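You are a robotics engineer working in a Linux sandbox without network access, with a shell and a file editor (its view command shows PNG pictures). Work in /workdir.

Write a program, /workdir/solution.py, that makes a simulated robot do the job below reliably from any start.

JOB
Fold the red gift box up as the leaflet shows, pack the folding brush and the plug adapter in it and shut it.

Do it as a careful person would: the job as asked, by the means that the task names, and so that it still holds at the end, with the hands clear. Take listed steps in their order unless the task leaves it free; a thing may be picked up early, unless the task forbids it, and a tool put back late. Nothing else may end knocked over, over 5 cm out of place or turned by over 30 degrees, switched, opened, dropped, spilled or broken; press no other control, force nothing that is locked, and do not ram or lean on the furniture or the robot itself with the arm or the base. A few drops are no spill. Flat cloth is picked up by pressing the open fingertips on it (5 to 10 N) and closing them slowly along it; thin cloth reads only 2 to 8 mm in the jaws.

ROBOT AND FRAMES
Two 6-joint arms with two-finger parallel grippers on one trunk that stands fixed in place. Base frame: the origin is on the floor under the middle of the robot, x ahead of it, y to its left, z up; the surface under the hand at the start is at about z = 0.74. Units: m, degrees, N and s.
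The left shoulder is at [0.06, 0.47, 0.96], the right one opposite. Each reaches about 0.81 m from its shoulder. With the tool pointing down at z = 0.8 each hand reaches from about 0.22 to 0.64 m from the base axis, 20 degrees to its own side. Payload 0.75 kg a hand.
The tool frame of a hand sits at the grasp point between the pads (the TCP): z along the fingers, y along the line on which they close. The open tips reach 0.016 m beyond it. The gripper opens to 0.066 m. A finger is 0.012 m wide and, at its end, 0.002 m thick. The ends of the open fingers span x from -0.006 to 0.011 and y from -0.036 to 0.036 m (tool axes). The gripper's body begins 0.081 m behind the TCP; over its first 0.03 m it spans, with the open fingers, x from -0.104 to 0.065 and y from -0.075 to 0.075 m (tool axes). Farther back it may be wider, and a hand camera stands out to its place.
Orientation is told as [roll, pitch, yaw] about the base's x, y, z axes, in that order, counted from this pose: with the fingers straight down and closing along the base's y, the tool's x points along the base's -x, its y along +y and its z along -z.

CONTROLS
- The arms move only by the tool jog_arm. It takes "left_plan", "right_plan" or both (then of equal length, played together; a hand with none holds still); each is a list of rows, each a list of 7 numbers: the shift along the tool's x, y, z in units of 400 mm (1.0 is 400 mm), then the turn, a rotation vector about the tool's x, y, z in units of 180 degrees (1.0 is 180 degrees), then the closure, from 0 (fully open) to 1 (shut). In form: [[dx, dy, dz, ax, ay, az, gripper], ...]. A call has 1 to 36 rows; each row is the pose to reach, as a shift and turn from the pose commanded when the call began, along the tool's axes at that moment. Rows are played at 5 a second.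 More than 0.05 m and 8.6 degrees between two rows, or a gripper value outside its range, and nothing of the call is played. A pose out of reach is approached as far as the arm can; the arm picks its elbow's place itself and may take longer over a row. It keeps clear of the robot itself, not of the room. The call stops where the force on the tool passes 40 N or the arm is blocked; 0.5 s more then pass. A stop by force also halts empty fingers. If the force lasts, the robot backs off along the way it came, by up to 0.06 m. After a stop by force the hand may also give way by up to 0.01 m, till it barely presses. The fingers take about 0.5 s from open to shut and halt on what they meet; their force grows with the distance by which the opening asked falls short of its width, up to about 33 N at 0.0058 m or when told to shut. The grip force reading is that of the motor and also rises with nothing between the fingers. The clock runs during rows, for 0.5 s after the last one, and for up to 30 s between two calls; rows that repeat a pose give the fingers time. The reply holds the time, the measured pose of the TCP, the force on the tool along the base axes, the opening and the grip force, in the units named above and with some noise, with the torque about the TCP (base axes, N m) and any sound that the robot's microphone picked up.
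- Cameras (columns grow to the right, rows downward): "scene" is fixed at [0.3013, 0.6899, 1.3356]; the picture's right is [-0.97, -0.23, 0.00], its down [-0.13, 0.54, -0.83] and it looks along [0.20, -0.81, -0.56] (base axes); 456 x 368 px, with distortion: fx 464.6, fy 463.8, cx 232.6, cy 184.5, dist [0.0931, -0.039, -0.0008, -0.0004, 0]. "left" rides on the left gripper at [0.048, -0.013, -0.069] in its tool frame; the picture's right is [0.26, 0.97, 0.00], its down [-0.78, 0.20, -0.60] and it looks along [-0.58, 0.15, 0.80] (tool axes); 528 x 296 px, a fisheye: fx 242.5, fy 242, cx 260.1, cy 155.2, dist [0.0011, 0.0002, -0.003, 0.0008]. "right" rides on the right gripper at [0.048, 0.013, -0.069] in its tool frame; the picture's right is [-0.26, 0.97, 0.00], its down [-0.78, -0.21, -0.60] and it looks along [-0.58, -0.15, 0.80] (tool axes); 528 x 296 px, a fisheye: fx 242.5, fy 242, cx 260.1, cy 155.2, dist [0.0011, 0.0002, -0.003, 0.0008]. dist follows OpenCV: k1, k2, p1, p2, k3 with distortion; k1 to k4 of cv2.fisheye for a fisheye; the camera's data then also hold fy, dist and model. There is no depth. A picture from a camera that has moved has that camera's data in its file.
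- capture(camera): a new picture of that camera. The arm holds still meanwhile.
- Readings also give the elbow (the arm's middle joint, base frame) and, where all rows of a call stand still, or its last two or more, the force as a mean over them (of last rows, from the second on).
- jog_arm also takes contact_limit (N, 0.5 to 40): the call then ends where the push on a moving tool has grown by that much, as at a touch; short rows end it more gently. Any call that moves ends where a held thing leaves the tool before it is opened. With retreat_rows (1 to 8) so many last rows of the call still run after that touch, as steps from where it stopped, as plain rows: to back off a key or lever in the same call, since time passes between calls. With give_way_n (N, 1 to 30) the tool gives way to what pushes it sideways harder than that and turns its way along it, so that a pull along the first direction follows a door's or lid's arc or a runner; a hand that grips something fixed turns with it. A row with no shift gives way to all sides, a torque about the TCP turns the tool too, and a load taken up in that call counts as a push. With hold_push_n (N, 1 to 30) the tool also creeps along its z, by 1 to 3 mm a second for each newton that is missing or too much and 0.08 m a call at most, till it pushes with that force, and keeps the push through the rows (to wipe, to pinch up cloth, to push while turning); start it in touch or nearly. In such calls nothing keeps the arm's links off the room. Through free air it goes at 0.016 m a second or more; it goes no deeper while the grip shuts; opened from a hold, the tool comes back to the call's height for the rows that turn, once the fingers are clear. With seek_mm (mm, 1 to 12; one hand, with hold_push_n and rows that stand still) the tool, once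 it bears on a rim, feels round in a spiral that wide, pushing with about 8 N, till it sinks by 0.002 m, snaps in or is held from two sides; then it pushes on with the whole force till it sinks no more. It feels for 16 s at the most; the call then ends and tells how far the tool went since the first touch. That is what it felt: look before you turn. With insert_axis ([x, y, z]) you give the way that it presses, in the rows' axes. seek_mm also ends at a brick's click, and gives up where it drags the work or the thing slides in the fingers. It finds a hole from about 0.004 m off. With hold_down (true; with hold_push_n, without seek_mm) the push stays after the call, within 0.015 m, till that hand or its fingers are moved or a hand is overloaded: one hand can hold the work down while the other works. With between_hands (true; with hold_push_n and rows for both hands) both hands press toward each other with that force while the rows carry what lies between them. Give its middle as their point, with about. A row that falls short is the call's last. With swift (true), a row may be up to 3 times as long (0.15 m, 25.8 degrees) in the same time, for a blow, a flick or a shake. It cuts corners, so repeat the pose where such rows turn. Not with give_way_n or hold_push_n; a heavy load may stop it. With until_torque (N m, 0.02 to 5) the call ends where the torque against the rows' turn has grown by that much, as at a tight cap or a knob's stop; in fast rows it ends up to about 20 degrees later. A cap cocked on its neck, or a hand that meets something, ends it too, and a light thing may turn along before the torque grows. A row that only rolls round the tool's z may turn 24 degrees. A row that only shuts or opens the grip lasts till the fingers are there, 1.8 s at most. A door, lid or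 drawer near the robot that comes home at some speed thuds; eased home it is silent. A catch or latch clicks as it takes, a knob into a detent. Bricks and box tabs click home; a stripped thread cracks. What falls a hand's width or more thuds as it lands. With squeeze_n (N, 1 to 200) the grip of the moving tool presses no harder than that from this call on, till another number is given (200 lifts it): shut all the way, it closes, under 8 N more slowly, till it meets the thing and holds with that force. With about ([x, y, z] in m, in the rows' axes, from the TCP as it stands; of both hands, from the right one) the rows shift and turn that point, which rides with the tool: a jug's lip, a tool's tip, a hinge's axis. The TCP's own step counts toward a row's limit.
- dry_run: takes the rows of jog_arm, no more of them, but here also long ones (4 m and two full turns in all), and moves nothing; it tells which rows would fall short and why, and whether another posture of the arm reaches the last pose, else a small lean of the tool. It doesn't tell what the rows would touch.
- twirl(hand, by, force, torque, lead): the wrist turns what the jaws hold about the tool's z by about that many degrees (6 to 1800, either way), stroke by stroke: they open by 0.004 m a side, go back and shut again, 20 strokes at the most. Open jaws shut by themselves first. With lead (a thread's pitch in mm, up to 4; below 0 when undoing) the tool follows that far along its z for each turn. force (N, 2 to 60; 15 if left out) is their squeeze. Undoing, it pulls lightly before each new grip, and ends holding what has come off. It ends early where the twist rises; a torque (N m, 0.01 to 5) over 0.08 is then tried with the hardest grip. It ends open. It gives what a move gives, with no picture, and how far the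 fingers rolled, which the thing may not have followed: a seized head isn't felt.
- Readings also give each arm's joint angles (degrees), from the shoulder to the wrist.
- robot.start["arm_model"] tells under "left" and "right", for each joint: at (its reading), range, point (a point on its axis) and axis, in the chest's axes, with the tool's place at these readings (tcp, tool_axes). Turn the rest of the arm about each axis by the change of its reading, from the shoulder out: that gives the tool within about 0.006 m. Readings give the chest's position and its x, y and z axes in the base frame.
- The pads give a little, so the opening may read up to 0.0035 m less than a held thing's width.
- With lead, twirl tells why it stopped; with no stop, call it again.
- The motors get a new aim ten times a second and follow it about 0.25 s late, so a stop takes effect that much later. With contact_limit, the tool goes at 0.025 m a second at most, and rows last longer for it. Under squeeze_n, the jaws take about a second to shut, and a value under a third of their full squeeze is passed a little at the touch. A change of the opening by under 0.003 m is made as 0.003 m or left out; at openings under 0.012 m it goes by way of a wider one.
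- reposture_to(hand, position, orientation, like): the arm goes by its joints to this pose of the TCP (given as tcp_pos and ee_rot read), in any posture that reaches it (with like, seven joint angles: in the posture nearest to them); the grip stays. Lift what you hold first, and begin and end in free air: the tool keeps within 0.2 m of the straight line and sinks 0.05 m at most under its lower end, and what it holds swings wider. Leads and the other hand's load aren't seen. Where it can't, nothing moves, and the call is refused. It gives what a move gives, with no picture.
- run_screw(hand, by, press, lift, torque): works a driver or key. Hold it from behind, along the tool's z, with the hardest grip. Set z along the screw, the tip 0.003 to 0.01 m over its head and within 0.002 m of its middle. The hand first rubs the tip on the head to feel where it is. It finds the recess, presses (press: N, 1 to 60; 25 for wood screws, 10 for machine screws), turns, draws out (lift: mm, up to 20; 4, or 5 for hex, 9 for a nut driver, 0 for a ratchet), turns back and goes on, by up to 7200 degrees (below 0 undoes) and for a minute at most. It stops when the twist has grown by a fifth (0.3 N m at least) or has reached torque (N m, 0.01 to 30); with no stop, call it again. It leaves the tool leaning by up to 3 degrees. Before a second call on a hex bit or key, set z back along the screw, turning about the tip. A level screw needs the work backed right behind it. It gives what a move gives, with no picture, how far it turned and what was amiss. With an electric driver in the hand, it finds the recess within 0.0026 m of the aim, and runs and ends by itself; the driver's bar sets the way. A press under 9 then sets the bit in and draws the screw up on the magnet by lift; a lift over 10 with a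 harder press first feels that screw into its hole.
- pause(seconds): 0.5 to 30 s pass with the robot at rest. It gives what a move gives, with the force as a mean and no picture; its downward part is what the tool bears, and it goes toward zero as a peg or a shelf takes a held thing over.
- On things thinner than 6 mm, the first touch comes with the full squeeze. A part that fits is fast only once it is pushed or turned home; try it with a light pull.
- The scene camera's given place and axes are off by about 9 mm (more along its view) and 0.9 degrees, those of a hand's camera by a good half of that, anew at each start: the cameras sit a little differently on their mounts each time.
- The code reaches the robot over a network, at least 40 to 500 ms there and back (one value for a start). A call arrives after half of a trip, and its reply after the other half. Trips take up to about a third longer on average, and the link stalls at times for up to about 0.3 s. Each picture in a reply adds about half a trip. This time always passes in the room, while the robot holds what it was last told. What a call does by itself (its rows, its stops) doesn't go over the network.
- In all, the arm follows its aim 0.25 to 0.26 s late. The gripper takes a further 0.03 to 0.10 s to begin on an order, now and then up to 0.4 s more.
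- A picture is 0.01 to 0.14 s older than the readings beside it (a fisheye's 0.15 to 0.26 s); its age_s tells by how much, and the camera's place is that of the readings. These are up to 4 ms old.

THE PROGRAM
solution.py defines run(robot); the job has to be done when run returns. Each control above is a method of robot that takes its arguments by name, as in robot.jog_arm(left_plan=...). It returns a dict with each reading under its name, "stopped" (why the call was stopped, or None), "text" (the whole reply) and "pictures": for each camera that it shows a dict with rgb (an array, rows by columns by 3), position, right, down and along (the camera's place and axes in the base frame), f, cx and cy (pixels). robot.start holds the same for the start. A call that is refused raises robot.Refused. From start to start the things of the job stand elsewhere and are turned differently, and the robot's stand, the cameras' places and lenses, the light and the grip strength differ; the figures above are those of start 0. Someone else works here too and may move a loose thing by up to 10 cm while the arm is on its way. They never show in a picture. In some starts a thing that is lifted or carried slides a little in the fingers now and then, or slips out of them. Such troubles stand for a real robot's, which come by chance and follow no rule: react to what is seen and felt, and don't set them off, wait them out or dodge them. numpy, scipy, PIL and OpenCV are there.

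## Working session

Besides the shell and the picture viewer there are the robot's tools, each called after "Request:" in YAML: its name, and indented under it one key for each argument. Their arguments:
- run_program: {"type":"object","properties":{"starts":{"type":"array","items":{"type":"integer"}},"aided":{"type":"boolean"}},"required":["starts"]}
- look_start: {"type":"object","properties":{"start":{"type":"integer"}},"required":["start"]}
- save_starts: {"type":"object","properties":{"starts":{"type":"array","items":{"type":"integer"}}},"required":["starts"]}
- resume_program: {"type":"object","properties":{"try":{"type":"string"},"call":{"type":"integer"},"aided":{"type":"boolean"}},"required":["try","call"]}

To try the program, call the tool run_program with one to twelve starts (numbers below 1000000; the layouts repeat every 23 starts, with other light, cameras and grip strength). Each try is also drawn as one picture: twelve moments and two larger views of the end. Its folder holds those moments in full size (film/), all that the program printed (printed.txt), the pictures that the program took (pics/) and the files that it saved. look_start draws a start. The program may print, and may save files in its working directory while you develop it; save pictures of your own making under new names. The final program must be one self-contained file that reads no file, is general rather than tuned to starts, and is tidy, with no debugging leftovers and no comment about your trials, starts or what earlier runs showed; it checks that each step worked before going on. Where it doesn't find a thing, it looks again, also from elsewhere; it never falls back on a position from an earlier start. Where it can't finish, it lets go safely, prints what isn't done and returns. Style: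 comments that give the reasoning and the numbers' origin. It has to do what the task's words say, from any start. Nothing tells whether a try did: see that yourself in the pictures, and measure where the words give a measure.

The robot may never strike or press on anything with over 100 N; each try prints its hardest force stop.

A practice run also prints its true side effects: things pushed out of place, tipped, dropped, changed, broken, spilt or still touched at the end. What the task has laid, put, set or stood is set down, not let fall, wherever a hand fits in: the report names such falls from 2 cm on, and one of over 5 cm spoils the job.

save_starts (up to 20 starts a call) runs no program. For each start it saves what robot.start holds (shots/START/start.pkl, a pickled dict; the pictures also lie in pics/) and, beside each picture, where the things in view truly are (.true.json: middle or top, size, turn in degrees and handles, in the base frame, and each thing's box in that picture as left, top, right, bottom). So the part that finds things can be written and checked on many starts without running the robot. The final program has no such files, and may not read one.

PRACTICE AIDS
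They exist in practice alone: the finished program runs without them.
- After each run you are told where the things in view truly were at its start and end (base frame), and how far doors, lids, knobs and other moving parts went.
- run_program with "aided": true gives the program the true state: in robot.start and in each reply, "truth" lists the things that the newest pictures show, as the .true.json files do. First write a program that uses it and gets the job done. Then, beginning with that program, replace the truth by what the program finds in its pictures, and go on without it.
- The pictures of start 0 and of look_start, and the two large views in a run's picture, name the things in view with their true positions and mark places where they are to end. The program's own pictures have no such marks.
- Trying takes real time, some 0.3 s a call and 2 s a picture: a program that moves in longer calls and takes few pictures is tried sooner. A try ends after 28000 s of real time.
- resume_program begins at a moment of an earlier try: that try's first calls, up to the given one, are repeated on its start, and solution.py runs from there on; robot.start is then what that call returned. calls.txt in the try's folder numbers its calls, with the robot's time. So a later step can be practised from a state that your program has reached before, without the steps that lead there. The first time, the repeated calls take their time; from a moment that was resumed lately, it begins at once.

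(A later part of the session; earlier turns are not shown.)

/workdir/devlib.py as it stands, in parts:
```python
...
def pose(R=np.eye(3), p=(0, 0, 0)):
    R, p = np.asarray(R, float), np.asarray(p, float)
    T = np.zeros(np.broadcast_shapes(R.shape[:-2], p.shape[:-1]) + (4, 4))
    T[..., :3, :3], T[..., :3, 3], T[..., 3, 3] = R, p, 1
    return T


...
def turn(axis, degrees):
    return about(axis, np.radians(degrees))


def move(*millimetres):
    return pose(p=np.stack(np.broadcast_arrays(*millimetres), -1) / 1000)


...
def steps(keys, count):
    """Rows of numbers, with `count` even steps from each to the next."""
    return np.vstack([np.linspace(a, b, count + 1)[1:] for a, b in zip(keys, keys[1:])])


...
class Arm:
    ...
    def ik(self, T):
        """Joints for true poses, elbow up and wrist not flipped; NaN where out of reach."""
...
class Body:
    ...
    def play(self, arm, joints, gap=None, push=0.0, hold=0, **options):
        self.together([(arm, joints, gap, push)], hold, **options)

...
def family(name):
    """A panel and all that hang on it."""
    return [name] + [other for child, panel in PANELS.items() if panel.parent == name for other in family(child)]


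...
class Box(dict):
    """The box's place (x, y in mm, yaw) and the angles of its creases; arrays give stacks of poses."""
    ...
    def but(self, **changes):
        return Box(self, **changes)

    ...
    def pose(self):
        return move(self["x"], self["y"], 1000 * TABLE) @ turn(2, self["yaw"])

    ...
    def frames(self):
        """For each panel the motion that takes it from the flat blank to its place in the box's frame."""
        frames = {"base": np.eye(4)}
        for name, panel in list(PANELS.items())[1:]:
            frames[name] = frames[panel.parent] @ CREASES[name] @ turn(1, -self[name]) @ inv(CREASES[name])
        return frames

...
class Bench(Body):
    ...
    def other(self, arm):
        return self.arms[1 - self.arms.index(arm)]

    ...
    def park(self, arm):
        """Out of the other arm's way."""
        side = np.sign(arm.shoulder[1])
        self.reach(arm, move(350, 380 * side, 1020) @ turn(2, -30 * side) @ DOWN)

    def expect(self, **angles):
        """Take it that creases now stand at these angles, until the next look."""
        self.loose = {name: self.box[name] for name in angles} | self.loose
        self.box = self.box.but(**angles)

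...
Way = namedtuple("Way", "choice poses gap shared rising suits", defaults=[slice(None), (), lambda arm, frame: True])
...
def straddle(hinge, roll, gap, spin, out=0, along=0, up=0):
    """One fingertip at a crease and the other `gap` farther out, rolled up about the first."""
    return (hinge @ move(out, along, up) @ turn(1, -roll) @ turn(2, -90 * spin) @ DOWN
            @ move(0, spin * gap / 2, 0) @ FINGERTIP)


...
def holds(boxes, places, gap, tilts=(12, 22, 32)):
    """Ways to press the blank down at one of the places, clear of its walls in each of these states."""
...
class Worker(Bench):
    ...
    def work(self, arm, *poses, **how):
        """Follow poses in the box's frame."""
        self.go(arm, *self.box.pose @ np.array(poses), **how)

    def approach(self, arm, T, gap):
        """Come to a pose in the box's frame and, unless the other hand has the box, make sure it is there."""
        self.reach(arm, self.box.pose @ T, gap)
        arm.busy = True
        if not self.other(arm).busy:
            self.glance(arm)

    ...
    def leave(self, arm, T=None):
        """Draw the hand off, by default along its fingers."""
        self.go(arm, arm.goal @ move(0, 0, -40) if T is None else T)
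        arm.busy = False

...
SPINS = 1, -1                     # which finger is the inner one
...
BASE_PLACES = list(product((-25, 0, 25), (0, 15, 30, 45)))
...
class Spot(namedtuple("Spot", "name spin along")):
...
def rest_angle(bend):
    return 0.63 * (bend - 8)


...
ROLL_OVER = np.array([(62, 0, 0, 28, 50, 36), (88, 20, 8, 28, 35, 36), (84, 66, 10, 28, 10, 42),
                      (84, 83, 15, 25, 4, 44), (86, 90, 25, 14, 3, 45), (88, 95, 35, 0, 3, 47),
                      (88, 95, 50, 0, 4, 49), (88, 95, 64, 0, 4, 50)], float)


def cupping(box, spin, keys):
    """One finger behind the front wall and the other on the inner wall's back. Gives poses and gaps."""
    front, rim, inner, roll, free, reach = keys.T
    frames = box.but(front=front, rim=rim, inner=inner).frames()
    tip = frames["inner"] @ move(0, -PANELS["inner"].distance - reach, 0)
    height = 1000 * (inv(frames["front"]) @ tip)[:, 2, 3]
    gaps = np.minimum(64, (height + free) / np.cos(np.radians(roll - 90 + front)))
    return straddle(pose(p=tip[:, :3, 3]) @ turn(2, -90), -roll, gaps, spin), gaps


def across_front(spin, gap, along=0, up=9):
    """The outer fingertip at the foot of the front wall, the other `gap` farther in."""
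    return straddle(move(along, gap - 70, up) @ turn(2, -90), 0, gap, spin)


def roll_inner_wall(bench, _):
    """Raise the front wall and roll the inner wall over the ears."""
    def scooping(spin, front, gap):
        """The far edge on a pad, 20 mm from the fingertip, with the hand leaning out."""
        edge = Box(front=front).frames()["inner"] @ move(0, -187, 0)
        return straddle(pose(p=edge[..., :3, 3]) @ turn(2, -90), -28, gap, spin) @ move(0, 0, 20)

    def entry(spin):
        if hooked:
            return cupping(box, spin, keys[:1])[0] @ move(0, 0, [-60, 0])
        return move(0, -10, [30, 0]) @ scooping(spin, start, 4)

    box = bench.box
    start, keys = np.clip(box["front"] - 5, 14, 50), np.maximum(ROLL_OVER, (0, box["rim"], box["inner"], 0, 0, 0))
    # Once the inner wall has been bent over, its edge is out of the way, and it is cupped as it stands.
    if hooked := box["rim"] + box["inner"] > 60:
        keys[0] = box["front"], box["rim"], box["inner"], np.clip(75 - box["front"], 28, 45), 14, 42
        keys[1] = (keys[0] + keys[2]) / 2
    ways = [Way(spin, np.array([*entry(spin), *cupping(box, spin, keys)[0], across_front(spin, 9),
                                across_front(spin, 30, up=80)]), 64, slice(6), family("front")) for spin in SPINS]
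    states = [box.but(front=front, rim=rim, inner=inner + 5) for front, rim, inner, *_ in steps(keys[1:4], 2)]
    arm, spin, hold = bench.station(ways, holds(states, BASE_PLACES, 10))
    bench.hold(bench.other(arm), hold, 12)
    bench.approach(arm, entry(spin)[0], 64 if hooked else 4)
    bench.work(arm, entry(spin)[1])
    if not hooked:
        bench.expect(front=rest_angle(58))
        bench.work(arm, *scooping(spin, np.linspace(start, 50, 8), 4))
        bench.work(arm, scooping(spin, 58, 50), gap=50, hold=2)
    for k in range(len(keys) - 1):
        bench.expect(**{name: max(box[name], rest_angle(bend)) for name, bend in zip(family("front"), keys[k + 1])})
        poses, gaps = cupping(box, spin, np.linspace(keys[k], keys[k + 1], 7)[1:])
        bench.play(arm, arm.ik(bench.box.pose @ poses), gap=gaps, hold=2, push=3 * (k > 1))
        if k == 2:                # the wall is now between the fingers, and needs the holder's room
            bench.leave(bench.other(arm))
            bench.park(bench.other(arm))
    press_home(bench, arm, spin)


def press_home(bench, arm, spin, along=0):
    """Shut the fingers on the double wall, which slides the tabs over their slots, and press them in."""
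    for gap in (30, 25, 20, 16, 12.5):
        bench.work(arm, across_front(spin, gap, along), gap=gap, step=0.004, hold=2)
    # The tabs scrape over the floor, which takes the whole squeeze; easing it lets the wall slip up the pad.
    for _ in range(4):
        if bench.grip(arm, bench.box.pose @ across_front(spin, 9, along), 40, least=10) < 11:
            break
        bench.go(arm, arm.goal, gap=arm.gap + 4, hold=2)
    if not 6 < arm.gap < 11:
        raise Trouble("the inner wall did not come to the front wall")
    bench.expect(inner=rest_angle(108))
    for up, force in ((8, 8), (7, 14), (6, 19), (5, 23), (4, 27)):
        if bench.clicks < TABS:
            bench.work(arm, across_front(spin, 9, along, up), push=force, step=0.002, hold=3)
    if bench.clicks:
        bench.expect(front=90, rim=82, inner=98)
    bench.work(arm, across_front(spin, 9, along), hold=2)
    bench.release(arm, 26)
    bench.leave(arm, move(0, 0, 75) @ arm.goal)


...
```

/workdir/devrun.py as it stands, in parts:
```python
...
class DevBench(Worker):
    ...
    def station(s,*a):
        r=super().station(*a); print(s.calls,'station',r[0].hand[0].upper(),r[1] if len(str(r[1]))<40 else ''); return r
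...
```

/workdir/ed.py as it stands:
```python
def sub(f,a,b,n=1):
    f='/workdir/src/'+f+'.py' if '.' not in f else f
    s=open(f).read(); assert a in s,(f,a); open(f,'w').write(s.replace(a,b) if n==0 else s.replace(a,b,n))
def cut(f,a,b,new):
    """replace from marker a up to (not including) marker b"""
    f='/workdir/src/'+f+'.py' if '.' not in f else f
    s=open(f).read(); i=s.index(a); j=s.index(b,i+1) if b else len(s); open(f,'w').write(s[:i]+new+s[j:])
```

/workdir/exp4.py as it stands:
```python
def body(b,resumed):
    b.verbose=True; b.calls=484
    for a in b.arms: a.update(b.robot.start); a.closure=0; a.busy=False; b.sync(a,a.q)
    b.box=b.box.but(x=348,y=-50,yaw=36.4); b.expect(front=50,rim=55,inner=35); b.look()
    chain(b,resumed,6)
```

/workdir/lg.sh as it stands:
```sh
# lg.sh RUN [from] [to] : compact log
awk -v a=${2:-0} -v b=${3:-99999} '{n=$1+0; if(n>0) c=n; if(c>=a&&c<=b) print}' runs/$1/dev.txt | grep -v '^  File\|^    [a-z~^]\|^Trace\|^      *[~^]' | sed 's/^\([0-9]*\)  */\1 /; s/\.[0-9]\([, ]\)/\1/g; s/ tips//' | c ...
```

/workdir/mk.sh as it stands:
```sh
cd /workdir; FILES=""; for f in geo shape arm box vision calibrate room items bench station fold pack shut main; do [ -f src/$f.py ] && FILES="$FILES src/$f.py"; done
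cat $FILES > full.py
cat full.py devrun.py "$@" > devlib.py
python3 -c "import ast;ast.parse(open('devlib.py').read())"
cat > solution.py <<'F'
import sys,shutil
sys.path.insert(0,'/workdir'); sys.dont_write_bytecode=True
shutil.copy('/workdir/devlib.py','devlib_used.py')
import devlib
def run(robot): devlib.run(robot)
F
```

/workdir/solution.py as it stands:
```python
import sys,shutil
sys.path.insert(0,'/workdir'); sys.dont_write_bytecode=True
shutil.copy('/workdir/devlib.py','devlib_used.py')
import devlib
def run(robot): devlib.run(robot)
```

```bash
cd /workdir && sh lg.sh 090_start4 | cut -c1-140 | head -64; sh lg.sh 090_start4 | grep 'look\|Start\|NOTE' | cut -c1-140
```

```text
492 look 0.006 0.006 0.006 (348 -50 36.4) front=50 rim=60 inner=39 | err -7 1 0 inner-8
== 4 raise it and roll the inner wall over
492 station R -1
496 glance l 0.011 -1 1 -0 
497 l off -0,-1,1 -10,23,6 -1,18,6 F 0,7,2 gap 9 (355 -51 36.1) front=52 rim=57 inner=47
498 l off -0,-2,1 -10,22,5 -2,18,6 F -0,-2,14 gap 9 (355 -51 36.1) front=52 rim=57 inner=47
501 r off 2,0,1 -3,-58,76 -3,-116,45 F 1,1,2 gap 65 (355 -52 36.1) front=52 rim=57 inner=47
502 r off 1,-1,-0 -4,-37,68 -5,-92,39 F 1,-1,2 gap 63 (355 -52 36.1) front=58 rim=60 inner=48
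503 r off 0,-4,-1 -5,-21,55 -5,-77,25 F -1,-2,2 gap 63 (355 -52 36.1) front=62 rim=57 inner=47
504 r off -2,-7,-4 -7,-25,37 -7,-74,15 F -9,-3,3 gap 54 (355 -51 36.1) front=59 rim=58 inner=53
505 l off -0,1,-1 -1,31,41 6,26,41 F -1,-8,-4 gap 9 (350 -46 36.4) front=58 rim=59 inner=53
509 r off -1,-1,-2 -6,-26,32 -6,-76,20 F 1,-0,-3 gap 51 (350 -45 36.2) front=62 rim=47 inner=71 back=2 UP2,2
510 r off -1,2,-1 -6,-22,27 -6,-72,27 F -7,-2,3 gap 49 (350 -45 36.1) front=74 rim=35 inner=83 back=4 LFE=105 UP4,4
511 r off -0,5,1 -6,-22,20 -6,-70,20 F 2,2,6 gap 48 (351 -46 36.2) front=78 rim=18 inner=100 LFE=107
512 r off -0,9,6 -6,-23,18 -6,-71,18 F -4,2,13 gap 47 (352 -46 36.2) front=78 rim=16 inner=101 LFE=106
513 r off 1,7,9 -6,-23,18 -6,-71,17 F -9,-1,13 gap 47 (353 -45 36.3) front=78 rim=16 inner=102 LFE=105
514 r off 2,8,9 -6,-24,18 -6,-72,18 F 1,2,7 gap 47 (353 -46 36.7) front=78 rim=16 inner=102 LFE=104
515 r off 3,4,9 -6,-24,18 -6,-71,18 F 4,3,2 gap 47 (358 -49 36.2) front=77 rim=16 inner=102 LFE=103
516 r off 3,6,9 -6,-24,18 -6,-72,17 F 6,4,3 gap 47 (358 -49 36.2) front=77 rim=16 inner=103 LFE=102
517 r off 3,7,9 -6,-25,18 -6,-72,18 F 7,4,3 gap 47 (359 -50 36.3) front=77 rim=16 inner=103 LFE=101
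518 r off 3,7,9 -6,-24,18 -6,-72,17 F 7,4,2 gap 47 (359 -51 36.4) front=76 rim=16 inner=103 LFE=100
518 grip r off 3,7,9 -6,-24,18 -6,-72,17 F 7,4,2 gap 47 (359 -51 36.4) front=76 rim=16 inner=103 LFE=100
519 r off 2,-1,7 -6,-41,15 -6,-93,15 F 4,1,-0 gap 51 (352 -43 36.4) front=55 rim=32 inner=61
520 r off 3,0,10 -7,-72,19 -6,-89,18 F 1,1,5 gap 17 (346 -30 35.1) front=60 rim=23 inner=35
521 r off 3,0,10 -7,-72,19 -6,-89,19 F 1,1,5 gap 17 (346 -30 35.1) front=60 rim=23 inner=35
521 grip r off 3,0,10 -7,-72,19 -6,-89,19 F 1,1,5 gap 17 (346 -30 35.1) front=60 rim=23 inner=35
522 r off 4,-1,10 -6,-74,18 -6,-95,18 F 2,1,1 gap 21 (344 -27 35.6) front=54 rim=28 inner=42
523 r off 4,2,13 -6,-72,21 -6,-87,21 F 1,1,6 gap 15 (346 -29 35.4) front=62 rim=22 inner=32
524 r off 4,2,13 -6,-72,22 -6,-87,21 F 1,1,7 gap 14 (346 -29 35.4) front=62 rim=22 inner=32
524 grip r off 4,2,13 -6,-72,22 -6,-87,21 F 1,1,7 gap 14 (346 -29 35.4) front=62 rim=22 inner=32
525 r off 3,0,12 -6,-75,20 -6,-95,20 F -3,-0,2 gap 20 (342 -26 35.9) front=53 rim=27 inner=40
526 r off 3,-0,12 -6,-76,20 -6,-95,20 F -0,0,4 gap 18 (342 -27 36.0) front=53 rim=29 inner=38
526 grip r off 3,-0,12 -6,-76,20 -6,-95,20 F -0,0,4 gap 18 (342 -27 36.0) front=53 rim=29 inner=38
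527 r off 5,-1,11 -5,-76,20 -5,-99,20 F 2,1,2 gap 23 (342 -26 36.0) front=49 rim=30 inner=44
Starting the step over: the inner wall did not come to the front wall.
528 r off 4,-1,11 -6,-68,19 -6,-107,19 F -0,0,1 gap 39 (342 -26 36.0) front=49 rim=32 inner=48
529 r off 2,-2,1 -8,-69,49 -8,-108,50 F -0,0,-3 gap 39 (342 -26 36.0) front=49 rim=32 inner=48
537 look 0.009 0.009 0.009 (337 -26 36.4) front=42 rim=51 inner=35 | err -6 1 0 front-6 rim+19 inner-13
537 station R -1
541 glance l 0.008 -2 0 0 
542 l off 1,-1,1 -10,23,6 -0,18,6 F -0,6,3 gap 10 (343 -27 36.1) front=48 rim=32 inner=48
543 l off 0,-1,1 -10,23,5 -1,17,5 F 1,1,13 gap 10 (343 -27 36.1) front=48 rim=32 inner=48
546 r off 1,-1,-0 -4,-78,80 -3,-133,44 F 1,1,2 gap 65 (343 -27 36.1) front=48 rim=33 inner=50
547 r off -0,-0,-2 -5,-43,74 -5,-97,42 F 5,-1,-1 gap 63 (343 -27 36.0) front=57 rim=43 inner=59
548 r off 1,-5,-0 -4,-23,58 -4,-78,29 F -7,-2,2 gap 63 (343 -27 36.1) front=63 rim=44 inner=60
549 r off 1,-7,-4 -4,-25,40 -4,-74,17 F -7,-3,2 gap 54 (343 -27 36.0) front=61 rim=45 inner=66
550 l off 0,-1,-2 -1,27,40 7,22,40 F -1,-7,-3 gap 10 (337 -21 35.9) front=57 rim=44 inner=61
554 r off -1,-1,-2 -5,-35,34 -5,-85,22 F -4,-1,0 gap 51 (332 -13 36.2) front=54 rim=41 inner=71 UP3,2
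555 r off -2,0,-4 -5,-35,26 -5,-85,26 F -8,-2,2 gap 50 (330 -12 35.9) front=62 rim=39 inner=78 back=2 RFE=98 LFE=99 UP4,3
556 r off -2,2,-1 -5,-38,18 -5,-86,18 F -1,1,7 gap 48 (330 -12 36.0) front=63 rim=23 inner=96 RFE=97 LFE=98
557 r off -1,7,5 -5,-38,18 -5,-86,18 F -2,2,15 gap 48 (331 -12 36.2) front=63 rim=23 inner=96 RFE=97 LFE=98
558 r off 1,6,9 -5,-38,18 -4,-86,18 F -10,-2,13 gap 48 (332 -11 36.2) front=63 rim=23 inner=96 RFE=96 LFE=96
559 r off 2,8,9 -5,-38,18 -4,-86,18 F 4,4,6 gap 48 (333 -11 36.6) front=62 rim=23 inner=96 RFE=94 LFE=94
560 r off 3,7,9 -5,-38,18 -4,-86,18 F 5,4,1 gap 48 (335 -13 36.5) front=62 rim=23 inner=96 LFE=93
561 r off 3,8,9 -4,-38,18 -4,-86,17 F 7,4,2 gap 48 (336 -14 36.4) front=62 rim=23 inner=96 LFE=93
562 r off 3,9,9 -4,-38,18 -4,-86,17 F 6,5,3 gap 48 (336 -14 36.4) front=62 rim=23 inner=96
563 r off 3,8,9 -4,-38,18 -4,-86,17 F 7,4,3 gap 48 (338 -17 36.4) front=62 rim=23 inner=96
563 grip r off 3,8,9 -4,-38,18 -4,-86,17 F 7,4,3 gap 48 (338 -17 36.4) front=62 rim=23 inner=96
564 r off 3,-1,7 -4,-45,16 -5,-98,15 F 5,3,1 gap 52 (337 -16 36.5) front=52 rim=32 inner=60
565 r off 3,0,12 -5,-72,20 -4,-88,20 F 2,1,5 gap 15 (333 -8 36.1) front=61 rim=22 inner=33
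566 r off 3,0,12 -5,-72,20 -4,-87,20 F 3,1,6 gap 15 (333 -8 36.0) front=62 rim=22 inner=33
566 grip r off 3,0,12 -5,-72,20 -4,-87,20 F 3,1,6 gap 15 (333 -8 36.0) front=62 rim=22 inner=33
567 r off 4,-1,11 -4,-75,19 -4,-96,19 F 4,1,3 gap 21 (330 -5 36.4) front=52 rim=28 inner=42
568 r off 4,-1,11 -4,-75,19 -4,-95,19 F 1,-0,4 gap 20 (330 -5 36.4) front=52 rim=29 inner=40
492 look 0.006 0.006 0.006 (348 -50 36.4) front=50 rim=60 inner=39 | err -7 1 0 inner-8
Starting the step over: the inner wall did not come to the front wall.
537 look 0.009 0.009 0.009 (337 -26 36.4) front=42 rim=51 inner=35 | err -6 1 0 front-6 rim+19 inner-13
Starting the step over: the inner wall did not come to the front wall.
582 look 0.009 0.009 0.009 (325 -3 36.8) front=43 rim=51 inner=35 | err -6 1 0 front-5 rim+19 inner-13
Starting the step over: the inner wall did not come to the front wall.
627 look 0.010 0.010 0.010 (311 22 36.3) front=43 rim=50 inner=34 RFE=83 | err -7 0 0 front-4 rim+18 inner-12
Starting the step over: the inner wall did not come to the front wall.
673 look 0.011 0.011 0.011 (302 50 36.2) front=39 rim=62 inner=22 RFE=83 | err -7 0 0 RFE-4 front-7 rim+31 inner-23
 694 NOTE stopped in row 3 (right hand): the held thing left the tool; the commanded pose is now the measured one
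 708 NOTE stopped in row 4 (right hand): the force on the tool passed its limit at 40 N (the readings are from after the stop); the commande
Starting the step over: the arm was stopped: stopped in row 4 (right hand): the force on the tool passed its limit at 40 N (the readings are
717 look 0.014 0.014 0.014 (308 80 35.5) front=34 rim=65 inner=9 RFE=83 | err -7 1 0 RFE-4 front-9 rim+34 inner-27
 739 NOTE stopped in row 3 (right hand): the held thing left the tool; the commanded pose is now the measured one
 741 NOTE stopped in row 3 (right hand): the held thing left the tool; the commanded pose is now the measured one
760 look 0.021 0.021 0.021 0.021 0.021 0.021 0.021 (298 110 35.0) front=41 rim=61 inner=14 RFE=82 | err -6 2 0 RFE-5 front-7 rim+29 inner-22
```

```bash
cd /workdir && cat > e.py <<'E'
from ed import *
cut('fold','''    start, keys = np.clip(box["front"] - 5, 14, 50)''','''    ways = [Way(spin, np.array([*entry(spin)''','''    start, hooked = np.clip(box["front"] - 5, 14, 50), box["rim"] + box["inner"] > 60
    keys = ROLL_AGAIN if hooked else ROLL_OVER
''')
sub('fold','''(88, 95, 64, 0, 4, 50)], float)
''','''(88, 95, 64, 0, 4, 50)], float)
# After a try in vain the inner wall stays hooked over, and its creases are too soft to pull the
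# front wall up. So the outer finger does that, before the inner one presses.
ROLL_AGAIN = np.array([(45, 40, 35, 35, 14, 42), (70, 40, 35, 28, 6, 42), (91, 45, 40, 28, 0, 42),
                       (91, 62, 50, 14, 0, 44), (90, 78, 58, 0, 0, 47), (89, 90, 68, 0, 1, 50)], float)
''')
E
python3 e.py; sh mk.sh exp4.py
```

```text
(no output)
```

Request:
resume_program:
  try: "088_start4"
  call: 484
  aided: true

```text
start 4: the program ran to its end; ended at 1190 s after 221 calls; force stops 0; side effects: none; picture: runs/091_start4/film.png
truly, at the start (base frame, m): red gift box middle [0.329, -0.018, 0.741], turned 37.0 degrees; folding brush middle [0.501, 0.196, 0.75], turned -130.0 degrees; red gift box inside top [0.328, -0.016, 0.743], turned 37.0 degrees; plug adapter middle [0.566, -0.065, 0.751], turned 23.0 degrees; red gift box left front ear middle [0.289, -0.164, 0.741], turned to -0.0 degrees (shut 90.0, open 0.0); red gift box front wall middle [0.386, -0.094, 0.741], turned to -0.0 degrees (shut 90.0, open 0.0); red gift box wall top middle [0.406, -0.119, 0.741], turned to -0.0 degrees (shut 90.0, open 0.0); red gift box right back ear middle [0.368, 0.129, 0.741], turned to 0.0 degrees (shut 90.0, open 0.0); red gift box right lid wing middle [0.301, 0.198, 0.741], turned to 0.0 degrees (shut 90.0, open 0.0); red gift box inner wall middle [0.425, -0.144, 0.741], turned to -0.0 degrees (shut 90.0, open 0.0); red gift box left side middle [0.233, -0.09, 0.741], turned to 0.0 degrees (shut 90.0, open 0.0); red gift box back wall middle [0.271, 0.058, 0.741], turned to -0.0 degrees (shut 90.0, open 0.0); red gift box lid middle [0.217, 0.13, 0.741], turned to -0.0 degrees (shut 90.0, open 0.0); red gift box right side middle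 [0.424, 0.055, 0.741], turned to -0.0 degrees (shut 90.0, open 0.0); red gift box lid flap middle [0.165, 0.198, 0.741], turned to -0.0 degrees (shut 90.0, open 0.0); red gift box right front ear middle [0.48, -0.019, 0.741], turned to -0.0 degrees (shut 90.0, open 0.0)
truly, at the end (base frame, m): red gift box middle [0.325, 0.0, 0.742], turned 35.0 degrees; folding brush middle [0.501, 0.196, 0.75], turned -130.0 degrees; red gift box inside top [0.324, 0.001, 0.743], turned 35.0 degrees; plug adapter middle [0.566, -0.065, 0.751], turned 23.0 degrees; red gift box left side middle [0.247, -0.054, 0.77], turned to 84.5 degrees (shut 90.0, open 0.0); red gift box left back ear middle [0.234, 0.017, 0.773], turned to 85.5 degrees (shut 90.0, open 0.0); red gift box left front ear middle [0.308, -0.09, 0.773], turned to 86.8 degrees (shut 90.0, open 0.0); red gift box lid flap middle [0.171, 0.223, 0.742], turned to 0.5 degrees (shut 90.0, open 0.0); red gift box lid middle [0.219, 0.152, 0.742], turned to -0.0 degrees (shut 90.0, open 0.0); red gift box inner wall middle [0.384, -0.086, 0.792], turned to 47.2 degrees (shut 90.0, open 0.0); red gift box right lid wing middle [0.306, 0.216, 0.742], turned to 0.7 degrees (shut 90.0, open 0.0); red gift box right back ear middle [0.341, 0.091, 0.773], turned to 84.4 degrees (shut 90.0, open 0.0); red gift box wall top middle [0.393, -0.099, 0.766], turned to 57.2 degrees (shut 90.0, open 0.0); red gift box back wall middle [0.271, 0.078, 0.742], turned to 0.0 degrees (shut 90.0, open 0.0); red gift box front wall middle [0.378, -0.077, 0.752], turned to 21.7 degrees (shut 90.0, open 0.0); red gift box right front ear middle [0.415, -0.016, 0.773], turned to 86.9 degrees (shut 90.0, open 0.0)
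truly, parts that move: red gift box left front ear turns from 90 (shut) to 0 (open) degrees: -0 at the start, -0 to 99.1 on the way, 86.8 at the end; red gift box front wall turns from 90 (shut) to 0 (open) degrees: -0 at the start, -0 to 51.9 on the way, 21.7 at the end; red gift box wall top turns from 90 (shut) to 0 (open) degrees: -0 at the start, -0 to 96.6 on the way, 57.2 at the end; red gift box right back ear turns from 90 (shut) to 0 (open) degrees: 0 at the start, 0 to 85.1 on the way, 84.4 at the end; red gift box right lid wing turns from 90 (shut) to 0 (open) degrees: 0 at the start, 0 to 0.9 on the way, 0.7 at the end; red gift box inner wall turns from 90 (shut) to 0 (open) degrees: -0 at the start, -0 to 84.2 on the way, 47.2 at the end; red gift box left side turns from 90 (shut) to 0 (open) degrees: 0 at the start, 0 to 91 on the way, 84.5 at the end; red gift box back wall turns from 90 (shut) to 0 (open) degrees: -0 at the start, -4.3 to 0.1 on the way, 0 at the end
```

```bash
cd /workdir && sh lg.sh 091_start4 | cut -c1-140 | head -34; sh lg.sh 091_start4 | grep 'look\|Start\|NOTE' | cut -c1-140
```

```text
492 look 0.006 0.006 0.006 (348 -50 36.4) front=50 rim=59 inner=38 | err -7 0 0 inner-9
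== 4 raise it and roll the inner wall over
492 station R -1
496 glance l 0.018 -0 0 0 
497 l off -1,-1,1 -11,49,6 -2,49,6 F 2,6,4 gap 9 (355 -51 36.1) front=52 rim=57 inner=47
498 l off -1,-1,0 -12,49,5 -2,50,5 F -1,-1,11 gap 9 (355 -51 36.1) front=52 rim=57 inner=47
501 r off 1,-0,-1 -3,-80,86 -3,-134,48 F 0,-0,4 gap 65 (355 -51 36.1) front=52 rim=57 inner=47
502 r off -0,-0,0 -5,-44,87 -5,-91,62 F 8,-0,-2 gap 53 (355 -51 36.1) front=52 rim=57 inner=47
503 r off 3,-18,12 -3,-32,79 -4,-81,53 F -9,-8,20 gap 55 (355 -49 36.8) front=50 rim=80 inner=35
504 r off 6,-16,19 -2,-29,64 -4,-80,52 F -18,-8,28 gap 52 (356 -48 37.3) front=50 rim=90 inner=26
505 l off 0,-1,-1 -10,24,41 -1,23,41 F -1,-6,-3 gap 9 (331 -17 37.9) front=23 rim=76 inner=51 back=-2 UP2,2
509 r off -1,-3,-2 -7,-73,25 -5,-117,25 F -7,-3,3 gap 43 (327 -8 34.6) front=14 rim=60 inner=50
510 r off -1,1,-2 -8,-86,11 -7,-116,11 F 1,1,4 gap 30 (326 -6 35.0) front=22 rim=56 inner=45
511 r off 0,1,2 -7,-87,10 -7,-116,10 F -1,0,5 gap 29 (326 -5 35.1) front=22 rim=57 inner=45
512 r off 1,3,3 -7,-88,12 -6,-115,12 F 3,2,3 gap 27 (326 -6 35.4) front=23 rim=61 inner=41
513 r off 2,5,7 -7,-91,16 -6,-113,16 F 7,3,1 gap 22 (326 -6 36.4) front=27 rim=58 inner=35
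514 r off 3,6,11 -6,-92,20 -6,-111,19 F 3,3,3 gap 18 (327 -7 36.9) front=31 rim=54 inner=30
515 r off 4,8,12 -6,-93,20 -6,-110,20 F 5,4,5 gap 17 (327 -7 36.9) front=32 rim=53 inner=28
516 r off 4,9,12 -6,-93,21 -6,-110,20 F 5,4,5 gap 17 (327 -7 36.9) front=32 rim=53 inner=28
516 grip r off 4,9,12 -6,-93,21 -6,-110,20 F 5,4,5 gap 17 (327 -7 36.9) front=32 rim=53 inner=28
517 r off 4,-0,12 -6,-92,20 -6,-113,20 F 2,1,1 gap 21 (334 -13 36.3) front=31 rim=52 inner=35
518 r off 5,-0,12 -6,-95,21 -6,-112,21 F 3,1,6 gap 16 (334 -13 36.4) front=31 rim=52 inner=31
519 r off 5,-0,12 -6,-95,21 -6,-112,21 F 3,1,6 gap 16 (334 -13 36.4) front=31 rim=52 inner=31
519 grip r off 5,-0,12 -6,-95,21 -6,-112,21 F 3,1,6 gap 16 (334 -13 36.4) front=31 rim=52 inner=31
520 r off 4,-1,12 -6,-92,21 -6,-113,21 F -0,0,2 gap 20 (334 -13 36.4) front=31 rim=51 inner=35
521 r off 5,-1,12 -6,-96,21 -6,-112,21 F 1,0,6 gap 16 (334 -13 36.4) front=30 rim=54 inner=28
522 r off 5,-1,12 -6,-96,21 -6,-112,21 F 1,0,6 gap 16 (334 -13 36.4) front=30 rim=54 inner=28
522 grip r off 5,-1,12 -6,-96,21 -6,-112,21 F 1,0,6 gap 16 (334 -13 36.4) front=30 rim=54 inner=28
523 r off 4,-2,12 -6,-93,20 -6,-114,20 F -1,-0,2 gap 20 (334 -13 36.3) front=29 rim=53 inner=34
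524 r off 4,-2,12 -7,-97,21 -7,-112,21 F 2,0,5 gap 15 (334 -12 36.2) front=29 rim=57 inner=25
525 r off 4,-2,12 -6,-97,21 -6,-112,21 F 3,0,6 gap 15 (334 -12 36.2) front=29 rim=57 inner=25
525 grip r off 4,-2,12 -6,-97,21 -6,-112,21 F 3,0,6 gap 15 (334 -12 36.2) front=29 rim=57 inner=25
526 r off 4,-2,12 -7,-95,21 -7,-114,21 F -1,-0,3 gap 19 (334 -13 36.2) front=28 rim=53 inner=34
Starting the step over: the inner wall did not come to the front wall.
492 look 0.006 0.006 0.006 (348 -50 36.4) front=50 rim=59 inner=38 | err -7 0 0 inner-9
Starting the step over: the inner wall did not come to the front wall.
536 look 0.009 0.009 0.009 (329 -13 36.7) front=25 rim=57 inner=35 | err -6 0 0 front-4
Starting the step over: the inner wall did not come to the front wall.
570 look 0.011 0.011 0.011 (332 -16 36.1) front=4 rim=22 inner=87 | err -6 -0 0 front-15 inner+40 rim-36
Starting the step over: the inner wall did not come to the front wall.
603 look 0.011 0.011 0.011 (329 -14 35.6) front=13 rim=54 inner=56 | err -7 0 0 front-9 inner+9
Starting the step over: the inner wall did not come to the front wall.
637 look 0.012 0.012 0.012 (327 -11 35.6) front=13 rim=54 inner=55 | err -6 0 0 front-8 inner+8
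Starting the step over: the inner wall did not come to the front wall.
671 look 0.012 0.012 0.012 (321 -4 35.6) front=24 rim=53 inner=54 LS=83 | err -6 -0 0 
Starting the step over: the inner wall did not come to the front wall.
705 look 0.011 0.011 0.011 (318 0 35.0) front=13 rim=56 inner=54 | err -7 0 0 front-9
```

```bash
cd /workdir && cat > e.py <<'E'
from ed import *
cut('fold','''# After a try in vain the inner wall stays''','''def cupping(''','''# The same after a try in vain, from when the front wall has been pushed upright.
ROLL_AGAIN = np.array([(90, 50, 42, 32, 0, 44), (90, 62, 50, 18, 0, 45), (90, 78, 58, 4, 0, 47),
                       (89, 90, 68, 0, 1, 50)], float)


''')
cut('fold','''def roll_inner_wall(bench, _):''','''def press_home(''','''def scooping(spin, front, gap):
    """The flat front wall's far edge on a pad, 20 mm from the fingertip, with the hand leaning out."""
    edge = Box(front=front).frames()["inner"] @ move(0, -187, 0)
    return straddle(pose(p=edge[..., :3, 3]) @ turn(2, -90), -28, gap, spin) @ move(0, 0, 20)


def hooking(spin, front):
    """The outer fingertip low behind a leaning front wall, the other high over the inner wall."""
    roll, y = 45 - max(front - 45, 0) / 4, -68 - 72 * np.cos(np.radians(front))
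    return straddle(move(0, y, 24) @ turn(0, roll) @ move(0, 64, 0) @ turn(0, -roll) @ turn(2, -90), -roll, 64, spin)


def roll_inner_wall(bench, _):
    """Raise the front wall and roll the inner wall over the ears.

    A try in vain leaves the inner wall hooked over and its creases too soft to draw the front
    wall up; then the outer finger has to push that wall up, and the holder has to stay longer.
    """
    def entry(spin):
        if hooked:
            return [hooking(spin, box["front"]) @ move(0, 0, -60), hooking(spin, box["front"])]
        return move(0, -10, [30, 0]) @ scooping(spin, start, 4)

    box = bench.box
    start, hooked = np.clip(box["front"] - 5, 14, 50), box["rim"] + box["inner"] > 60
    keys = ROLL_AGAIN if hooked else ROLL_OVER
    ways = [Way(spin, np.array([*entry(spin), *cupping(box, spin, keys)[0], across_front(spin, 9),
                                across_front(spin, 30, up=80)]), 64, slice(6), family("front")) for spin in SPINS]
    states = [box.but(front=front, rim=rim, inner=inner + 5) for front, rim, inner, *_ in steps(keys[1:4], 2)]
    arm, spin, hold = bench.station(ways, holds(states, BASE_PLACES, 10))
    bench.hold(bench.other(arm), hold, 12)
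    bench.approach(arm, entry(spin)[0], 64 if hooked else 4)
    bench.work(arm, entry(spin)[1])
    if hooked:
        bench.work(arm, hooking(spin, 90), step=0.005)
    else:
        bench.expect(front=rest_angle(58))
        bench.work(arm, *scooping(spin, np.linspace(start, 50, 8), 4))
        bench.work(arm, scooping(spin, 58, 50), gap=50, hold=2)
    for k in range(len(keys) - 1):
        bench.expect(**{name: max(box[name], rest_angle(bend)) for name, bend in zip(family("front"), keys[k + 1])})
        poses, gaps = cupping(box, spin, np.linspace(keys[k], keys[k + 1], 7)[1:])
        bench.play(arm, arm.ik(bench.box.pose @ poses), gap=gaps, hold=2, push=3 * (k > 1))
        if k == 2:                # the wall is now between the fingers, and needs the holder's room
            bench.leave(bench.other(arm))
            bench.park(bench.other(arm))
    press_home(bench, arm, spin)


''')
E
python3 e.py; sh mk.sh exp4.py; sed -i 's/chain(b,resumed,6)/b.failures=0; roll_inner_wall(b,0); b.look()/' exp4.py; sh mk.sh exp4.py
```

```text
(no output)
```

Request:
resume_program:
  try: "088_start4"
  call: 484
  aided: true

```text
start 4: the program ran to its end; ended at 927 s after 55 calls; force stops 0; side effects: gift box is still touched; gift box inner is still touched; gift box flap is still touched; picture: runs/092_start4/film.png
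truly, at the start (base frame, m): red gift box middle [0.329, -0.018, 0.741], turned 37.0 degrees; folding brush middle [0.501, 0.196, 0.75], turned -130.0 degrees; red gift box inside top [0.328, -0.016, 0.743], turned 37.0 degrees; plug adapter middle [0.566, -0.065, 0.751], turned 23.0 degrees; red gift box left front ear middle [0.289, -0.164, 0.741], turned to -0.0 degrees (shut 90.0, open 0.0); red gift box front wall middle [0.386, -0.094, 0.741], turned to -0.0 degrees (shut 90.0, open 0.0); red gift box wall top middle [0.406, -0.119, 0.741], turned to -0.0 degrees (shut 90.0, open 0.0); red gift box right back ear middle [0.368, 0.129, 0.741], turned to 0.0 degrees (shut 90.0, open 0.0); red gift box right lid wing middle [0.301, 0.198, 0.741], turned to 0.0 degrees (shut 90.0, open 0.0); red gift box inner wall middle [0.425, -0.144, 0.741], turned to -0.0 degrees (shut 90.0, open 0.0); red gift box left side middle [0.233, -0.09, 0.741], turned to 0.0 degrees (shut 90.0, open 0.0); red gift box back wall middle [0.271, 0.058, 0.741], turned to -0.0 degrees (shut 90.0, open 0.0); red gift box lid middle [0.217, 0.13, 0.741], turned to -0.0 degrees (shut 90.0, open 0.0); red gift box right side middle [0.424, 0.055, 0.741], turned to -0.0 degrees (shut 90.0, open 0.0); red gift box lid flap middle [0.165, 0.198, 0.741], turned to -0.0 degrees (shut 90.0, open 0.0); red gift box right front ear middle [0.48, -0.019, 0.741], turned to -0.0 degrees (shut 90.0, open 0.0)
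truly, at the end (base frame, m): red gift box middle [0.408, -0.119, 0.75], turned 40.0 degrees; folding brush middle [0.501, 0.196, 0.75], turned -130.0 degrees; red gift box inside top [0.407, -0.117, 0.752], turned 40.0 degrees; plug adapter middle [0.566, -0.065, 0.751], turned 23.0 degrees; red gift box front wall middle [0.452, -0.172, 0.771], turned to 90.4 degrees (shut 90.0, open 0.0); red gift box inner wall middle [0.445, -0.163, 0.779], turned to 131.9 degrees (shut 90.0, open 0.0); red gift box wall top middle [0.454, -0.173, 0.802], turned to 29.6 degrees (shut 90.0, open 0.0); red gift box right front ear middle [0.497, -0.13, 0.77], turned to 90.0 degrees (shut 90.0, open 0.0); red gift box left front ear middle [0.403, -0.209, 0.77], turned to 90.0 degrees (shut 90.0, open 0.0); red gift box right side middle [0.48, -0.063, 0.778], turned to 91.6 degrees (shut 90.0, open 0.0); red gift box left side middle [0.34, -0.179, 0.779], turned to 91.5 degrees (shut 90.0, open 0.0); red gift box right back ear middle [0.415, -0.031, 0.785], turned to 84.7 degrees (shut 90.0, open 0.0); red gift box left back ear middle [0.321, -0.111, 0.786], turned to 85.9 degrees (shut 90.0, open 0.0); red gift box back wall middle [0.347, -0.046, 0.761], turned to -2.7 degrees (shut 90.0, open 0.0); red gift box lid middle [0.29, 0.023, 0.766], turned to -1.6 degrees (shut 90.0, open 0.0); red gift box right lid wing middle [0.37, 0.095, 0.765], turned to 0.8 degrees (shut 90.0, open 0.0)
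truly, parts that move: red gift box left front ear turns from 90 (shut) to 0 (open) degrees: -0 at the start, -0 to 94.1 on the way, 90 at the end; red gift box front wall turns from 90 (shut) to 0 (open) degrees: -0 at the start, -0 to 90.4 on the way, 90.4 at the end; red gift box wall top turns from 90 (shut) to 0 (open) degrees: -0 at the start, -0 to 57.5 on the way, 29.6 at the end; red gift box right back ear turns from 90 (shut) to 0 (open) degrees: 0 at the start, 0 to 85.1 on the way, 84.7 at the end; red gift box right lid wing turns from 90 (shut) to 0 (open) degrees: 0 at the start, 0 to 0.9 on the way, 0.8 at the end; red gift box inner wall turns from 90 (shut) to 0 (open) degrees: -0 at the start, -0 to 132.2 on the way, 131.9 at the end; red gift box left side turns from 90 (shut) to 0 (open) degrees: 0 at the start, 0 to 91.9 on the way, 91.5 at the end; red gift box back wall turns from 90 (shut) to 0 (open) degrees: -0 at the start, -2.8 to 2.1 on the way, -2.7 at the end
```

```bash
cd /workdir && sh lg.sh 092_start4 | cut -c1-140 | head -34; tail -3 runs/092_start4/dev.txt
```

```text
492 look 0.006 0.006 0.006 (348 -50 36.4) front=50 rim=59 inner=38 | err -7 0 0 inner-9
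495 glance r 0.005 0 -0 0 
496 r off -0,-1,-1 -87,2,14 -106,2,14 F 2,1,2 gap 19 (354 -51 36.1) front=52 rim=57 inner=47
497 r off -1,-2,-2 -96,1,13 -98,1,13 F -2,-1,2 gap 2 (354 -51 36.3) front=52 rim=57 inner=47
497 grip r off -1,-2,-2 -96,1,13 -98,1,13 F -2,-1,2 gap 2 (354 -51 36.3) front=52 rim=57 inner=47
498 r off 0,-1,-0 -95,1,14 -97,1,14 F 5,2,-3 gap 2 (406 -109 39.6) front=52 rim=57 inner=47
499 r off 0,-1,0 -86,-0,15 -105,0,15 F 5,1,-3 gap 19 (406 -109 39.6) front=52 rim=57 inner=47
500 r off 1,-1,-2 -85,-0,71 -104,-0,71 F -0,1,-4 gap 19 (406 -109 39.6) front=52 rim=57 inner=47
506 look 0.006 0.006 (399 -109 39.9) front=50 rim=59 inner=43 | err -7 0 0 
506 shifted (399 -109 39.9) front=50 rim=59 inner=43 | err -7 0 0 
506 station R -1
510 glance l 0.048 -0 1 0 
511 l off -0,-1,1 -10,50,7 -0,50,7 F 2,7,3 gap 9 (406 -109 39.6) front=52 rim=57 inner=47
512 l off -1,-1,1 -10,50,6 -1,50,6 F 0,2,14 gap 9 (406 -110 39.6) front=52 rim=57 inner=47
515 r off 1,1,0 -3,-59,69 -3,-107,23 F 1,0,2 gap 65 (406 -110 39.6) front=52 rim=57 inner=47
516 r off 1,-10,1 -2,-18,61 -3,-72,24 F 8,-4,-2 gap 65 (406 -110 39.6) front=69 rim=58 inner=47
517 r off 1,-10,-0 -2,-21,46 -3,-72,29 F 8,-4,-0 gap 54 (406 -109 39.6) front=68 rim=48 inner=70 back=2 UP2,2
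518 r off 2,-6,2 -2,-22,28 -2,-71,25 F -1,-2,5 gap 48 (406 -110 39.7) front=77 rim=18 inner=103 RFE=94 LFE=94
519 r off 2,1,12 -2,-23,25 -2,-71,25 F -6,-0,20 gap 47 (406 -109 39.7) front=79 rim=9 inner=114 RFE=94 LFE=94
520 l off -1,0,-2 -10,72,38 -1,72,38 F -1,-7,-3 gap 9 (406 -109 39.6) front=80 rim=9 inner=114 RFE=94 LFE=94
524 r off 2,3,4 -2,-25,13 -2,-64,13 F -5,1,8 gap 39 (407 -111 40.0) rim=8 inner=126 UP3,3
525 r off 1,-2,-1 -2,-31,7 -2,-62,7 F -2,1,3 gap 30 (409 -115 40.1) rim=19 inner=130 back=-2 UP9,5
526 r off 0,-0,-2 -2,-34,7 -2,-61,7 F 2,1,0 gap 27 (409 -115 39.9) rim=22 inner=131 back=-2 UP9,6
527 r off -1,-1,-2 -3,-40,6 -3,-62,6 F 1,0,1 gap 22 (408 -116 40.1) rim=29 inner=132 back=-3 UP7,3
528 r off -1,-2,-2 -2,-40,6 -2,-62,6 F 3,0,-0 gap 22 (409 -117 40.0) rim=30 inner=132 back=-3 UP7,3
529 r off -1,-1,-3 -2,-40,6 -2,-62,6 F 1,0,-0 gap 22 (410 -119 40.0) rim=30 inner=132 back=-3 UP7,3
529 grip r off -1,-1,-3 -2,-40,6 -2,-62,6 F 1,0,-0 gap 22 (410 -119 40.0) rim=30 inner=132 back=-3 UP7,3
530 r off -1,-1,-3 -2,-39,6 -2,-64,6 F 0,0,-0 gap 25 (410 -118 40.0) rim=31 inner=130 back=-3 UP9,6
531 r off -1,-1,-3 -2,-39,6 -2,-61,6 F 0,0,0 gap 22 (410 -119 40.0) rim=29 inner=132 back=-3 UP9,6
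532 r off -1,-1,-3 -3,-39,5 -3,-61,5 F 0,0,-0 gap 22 (410 -119 40.0) rim=29 inner=132 back=-3 UP9,6
532 grip r off -1,-1,-3 -3,-39,5 -3,-61,5 F 0,0,-0 gap 22 (410 -119 40.0) rim=29 inner=132 back=-3 UP9,6
533 r off -2,-2,-4 -3,-39,4 -2,-65,5 F 3,0,-0 gap 26 (409 -119 40.0) rim=30 inner=132 back=-3 UP8,7
534 r off -2,-2,-4 -3,-39,4 -3,-61,4 F 1,0,-0 gap 22 (410 -120 39.9) rim=29 inner=132 back=-3 UP8,6
535 r off -2,-2,-4 -2,-39,4 -2,-61,4 F 1,0,-0 gap 22 (410 -120 39.9) rim=29 inner=132 back=-3 UP8,6
  File "/workdir/devlib.py", line 1838, in press_home
    raise Trouble("the inner wall did not come to the front wall")
devlib.Trouble: the inner wall did not come to the front wall
```

```bash
cd /workdir && cat > e.py <<'E'
from ed import *
sub('fold','''        bench.work(arm, hooking(spin, 90), step=0.005)''','''        bench.work(arm, hooking(spin, 90), step=0.005, push=inward)''')
sub('fold','''    bench.work(arm, entry(spin)[1])
''','''    bench.work(arm, entry(spin)[1])
    inward = 7 * hooked * bench.box.pose[:3, 1]
''')
sub('fold','hold=2, push=3 * (k > 1))','hold=2, push=inward - 3 * (k > 1) * Z)')
sub('fold','bench.hold(bench.other(arm), hold, 12)','bench.hold(bench.other(arm), hold, 18 if hooked else 12)')
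sub('fold','straddle(move(0, y, 24)','straddle(move(0, y, 30)')
E
python3 e.py; sh mk.sh exp4.py
```

```text
(no output)
```

Request:
resume_program:
  try: "088_start4"
  call: 484
  aided: true

```text
start 4: the program ran to its end; ended at 931 s after 60 calls; force stops 0; side effects: none; picture: runs/093_start4/film.png
truly, at the start (base frame, m): red gift box middle [0.329, -0.018, 0.741], turned 37.0 degrees; folding brush middle [0.501, 0.196, 0.75], turned -130.0 degrees; red gift box inside top [0.328, -0.016, 0.743], turned 37.0 degrees; plug adapter middle [0.566, -0.065, 0.751], turned 23.0 degrees; red gift box left front ear middle [0.289, -0.164, 0.741], turned to -0.0 degrees (shut 90.0, open 0.0); red gift box front wall middle [0.386, -0.094, 0.741], turned to -0.0 degrees (shut 90.0, open 0.0); red gift box wall top middle [0.406, -0.119, 0.741], turned to -0.0 degrees (shut 90.0, open 0.0); red gift box right back ear middle [0.368, 0.129, 0.741], turned to 0.0 degrees (shut 90.0, open 0.0); red gift box right lid wing middle [0.301, 0.198, 0.741], turned to 0.0 degrees (shut 90.0, open 0.0); red gift box inner wall middle [0.425, -0.144, 0.741], turned to -0.0 degrees (shut 90.0, open 0.0); red gift box left side middle [0.233, -0.09, 0.741], turned to 0.0 degrees (shut 90.0, open 0.0); red gift box back wall middle [0.271, 0.058, 0.741], turned to -0.0 degrees (shut 90.0, open 0.0); red gift box lid middle [0.217, 0.13, 0.741], turned to -0.0 degrees (shut 90.0, open 0.0); red gift box right side middle [0.424, 0.055, 0.741], turned to -0.0 degrees (shut 90.0, open 0.0); red gift box lid flap middle [0.165, 0.198, 0.741], turned to -0.0 degrees (shut 90.0, open 0.0); red gift box right front ear middle [0.48, -0.019, 0.741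], turned to -0.0 degrees (shut 90.0, open 0.0)
truly, at the end (base frame, m): red gift box middle [0.413, -0.113, 0.742], turned 41.0 degrees; folding brush middle [0.501, 0.196, 0.75], turned -130.0 degrees; red gift box inside top [0.412, -0.112, 0.743], turned 41.0 degrees; plug adapter middle [0.566, -0.065, 0.751], turned 23.0 degrees; red gift box left side middle [0.343, -0.173, 0.77], turned to 88.8 degrees (shut 90.0, open 0.0); red gift box left back ear middle [0.323, -0.104, 0.771], turned to 86.0 degrees (shut 90.0, open 0.0); red gift box lid flap middle [0.237, 0.092, 0.742], turned to 0.2 degrees (shut 90.0, open 0.0); red gift box lid middle [0.292, 0.028, 0.742], turned to 0.1 degrees (shut 90.0, open 0.0); red gift box right lid wing middle [0.372, 0.1, 0.742], turned to 0.8 degrees (shut 90.0, open 0.0); red gift box wall top middle [0.454, -0.161, 0.799], turned to 78.6 degrees (shut 90.0, open 0.0); red gift box right back ear middle [0.418, -0.022, 0.771], turned to 85.0 degrees (shut 90.0, open 0.0); red gift box left lid wing middle [0.208, -0.04, 0.742], turned to 0.4 degrees (shut 90.0, open 0.0); red gift box back wall middle [0.351, -0.041, 0.742], turned to -0.2 degrees (shut 90.0, open 0.0); red gift box inner wall middle [0.452, -0.158, 0.772], turned to 100.6 degrees (shut 90.0, open 0.0); red gift box front wall middle [0.456, -0.164, 0.77], turned to 89.6 degrees (shut 90.0, open 0.0); red gift box right side middle [0.483, -0.053, 0.77], turned to 88.8 degrees (shut 90.0, open 0.0)
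truly, parts that move: red gift box left front ear turns from 90 (shut) to 0 (open) degrees: -0 at the start, -0 to 90 on the way, 89.6 at the end; red gift box front wall turns from 90 (shut) to 0 (open) degrees: -0 at the start, -0 to 90.4 on the way, 89.6 at the end; red gift box wall top turns from 90 (shut) to 0 (open) degrees: -0 at the start, -0 to 86.5 on the way, 78.6 at the end; red gift box right back ear turns from 90 (shut) to 0 (open) degrees: 0 at the start, 0 to 85.3 on the way, 85 at the end; red gift box right lid wing turns from 90 (shut) to 0 (open) degrees: 0 at the start, 0 to 0.9 on the way, 0.8 at the end; red gift box inner wall turns from 90 (shut) to 0 (open) degrees: -0 at the start, -0 to 109.9 on the way, 100.6 at the end; red gift box left side turns from 90 (shut) to 0 (open) degrees: 0 at the start, 0 to 89.7 on the way, 88.8 at the end; red gift box back wall turns from 90 (shut) to 0 (open) degrees: -0 at the start, -0.8 to 0.3 on the way, -0.2 at the end
```

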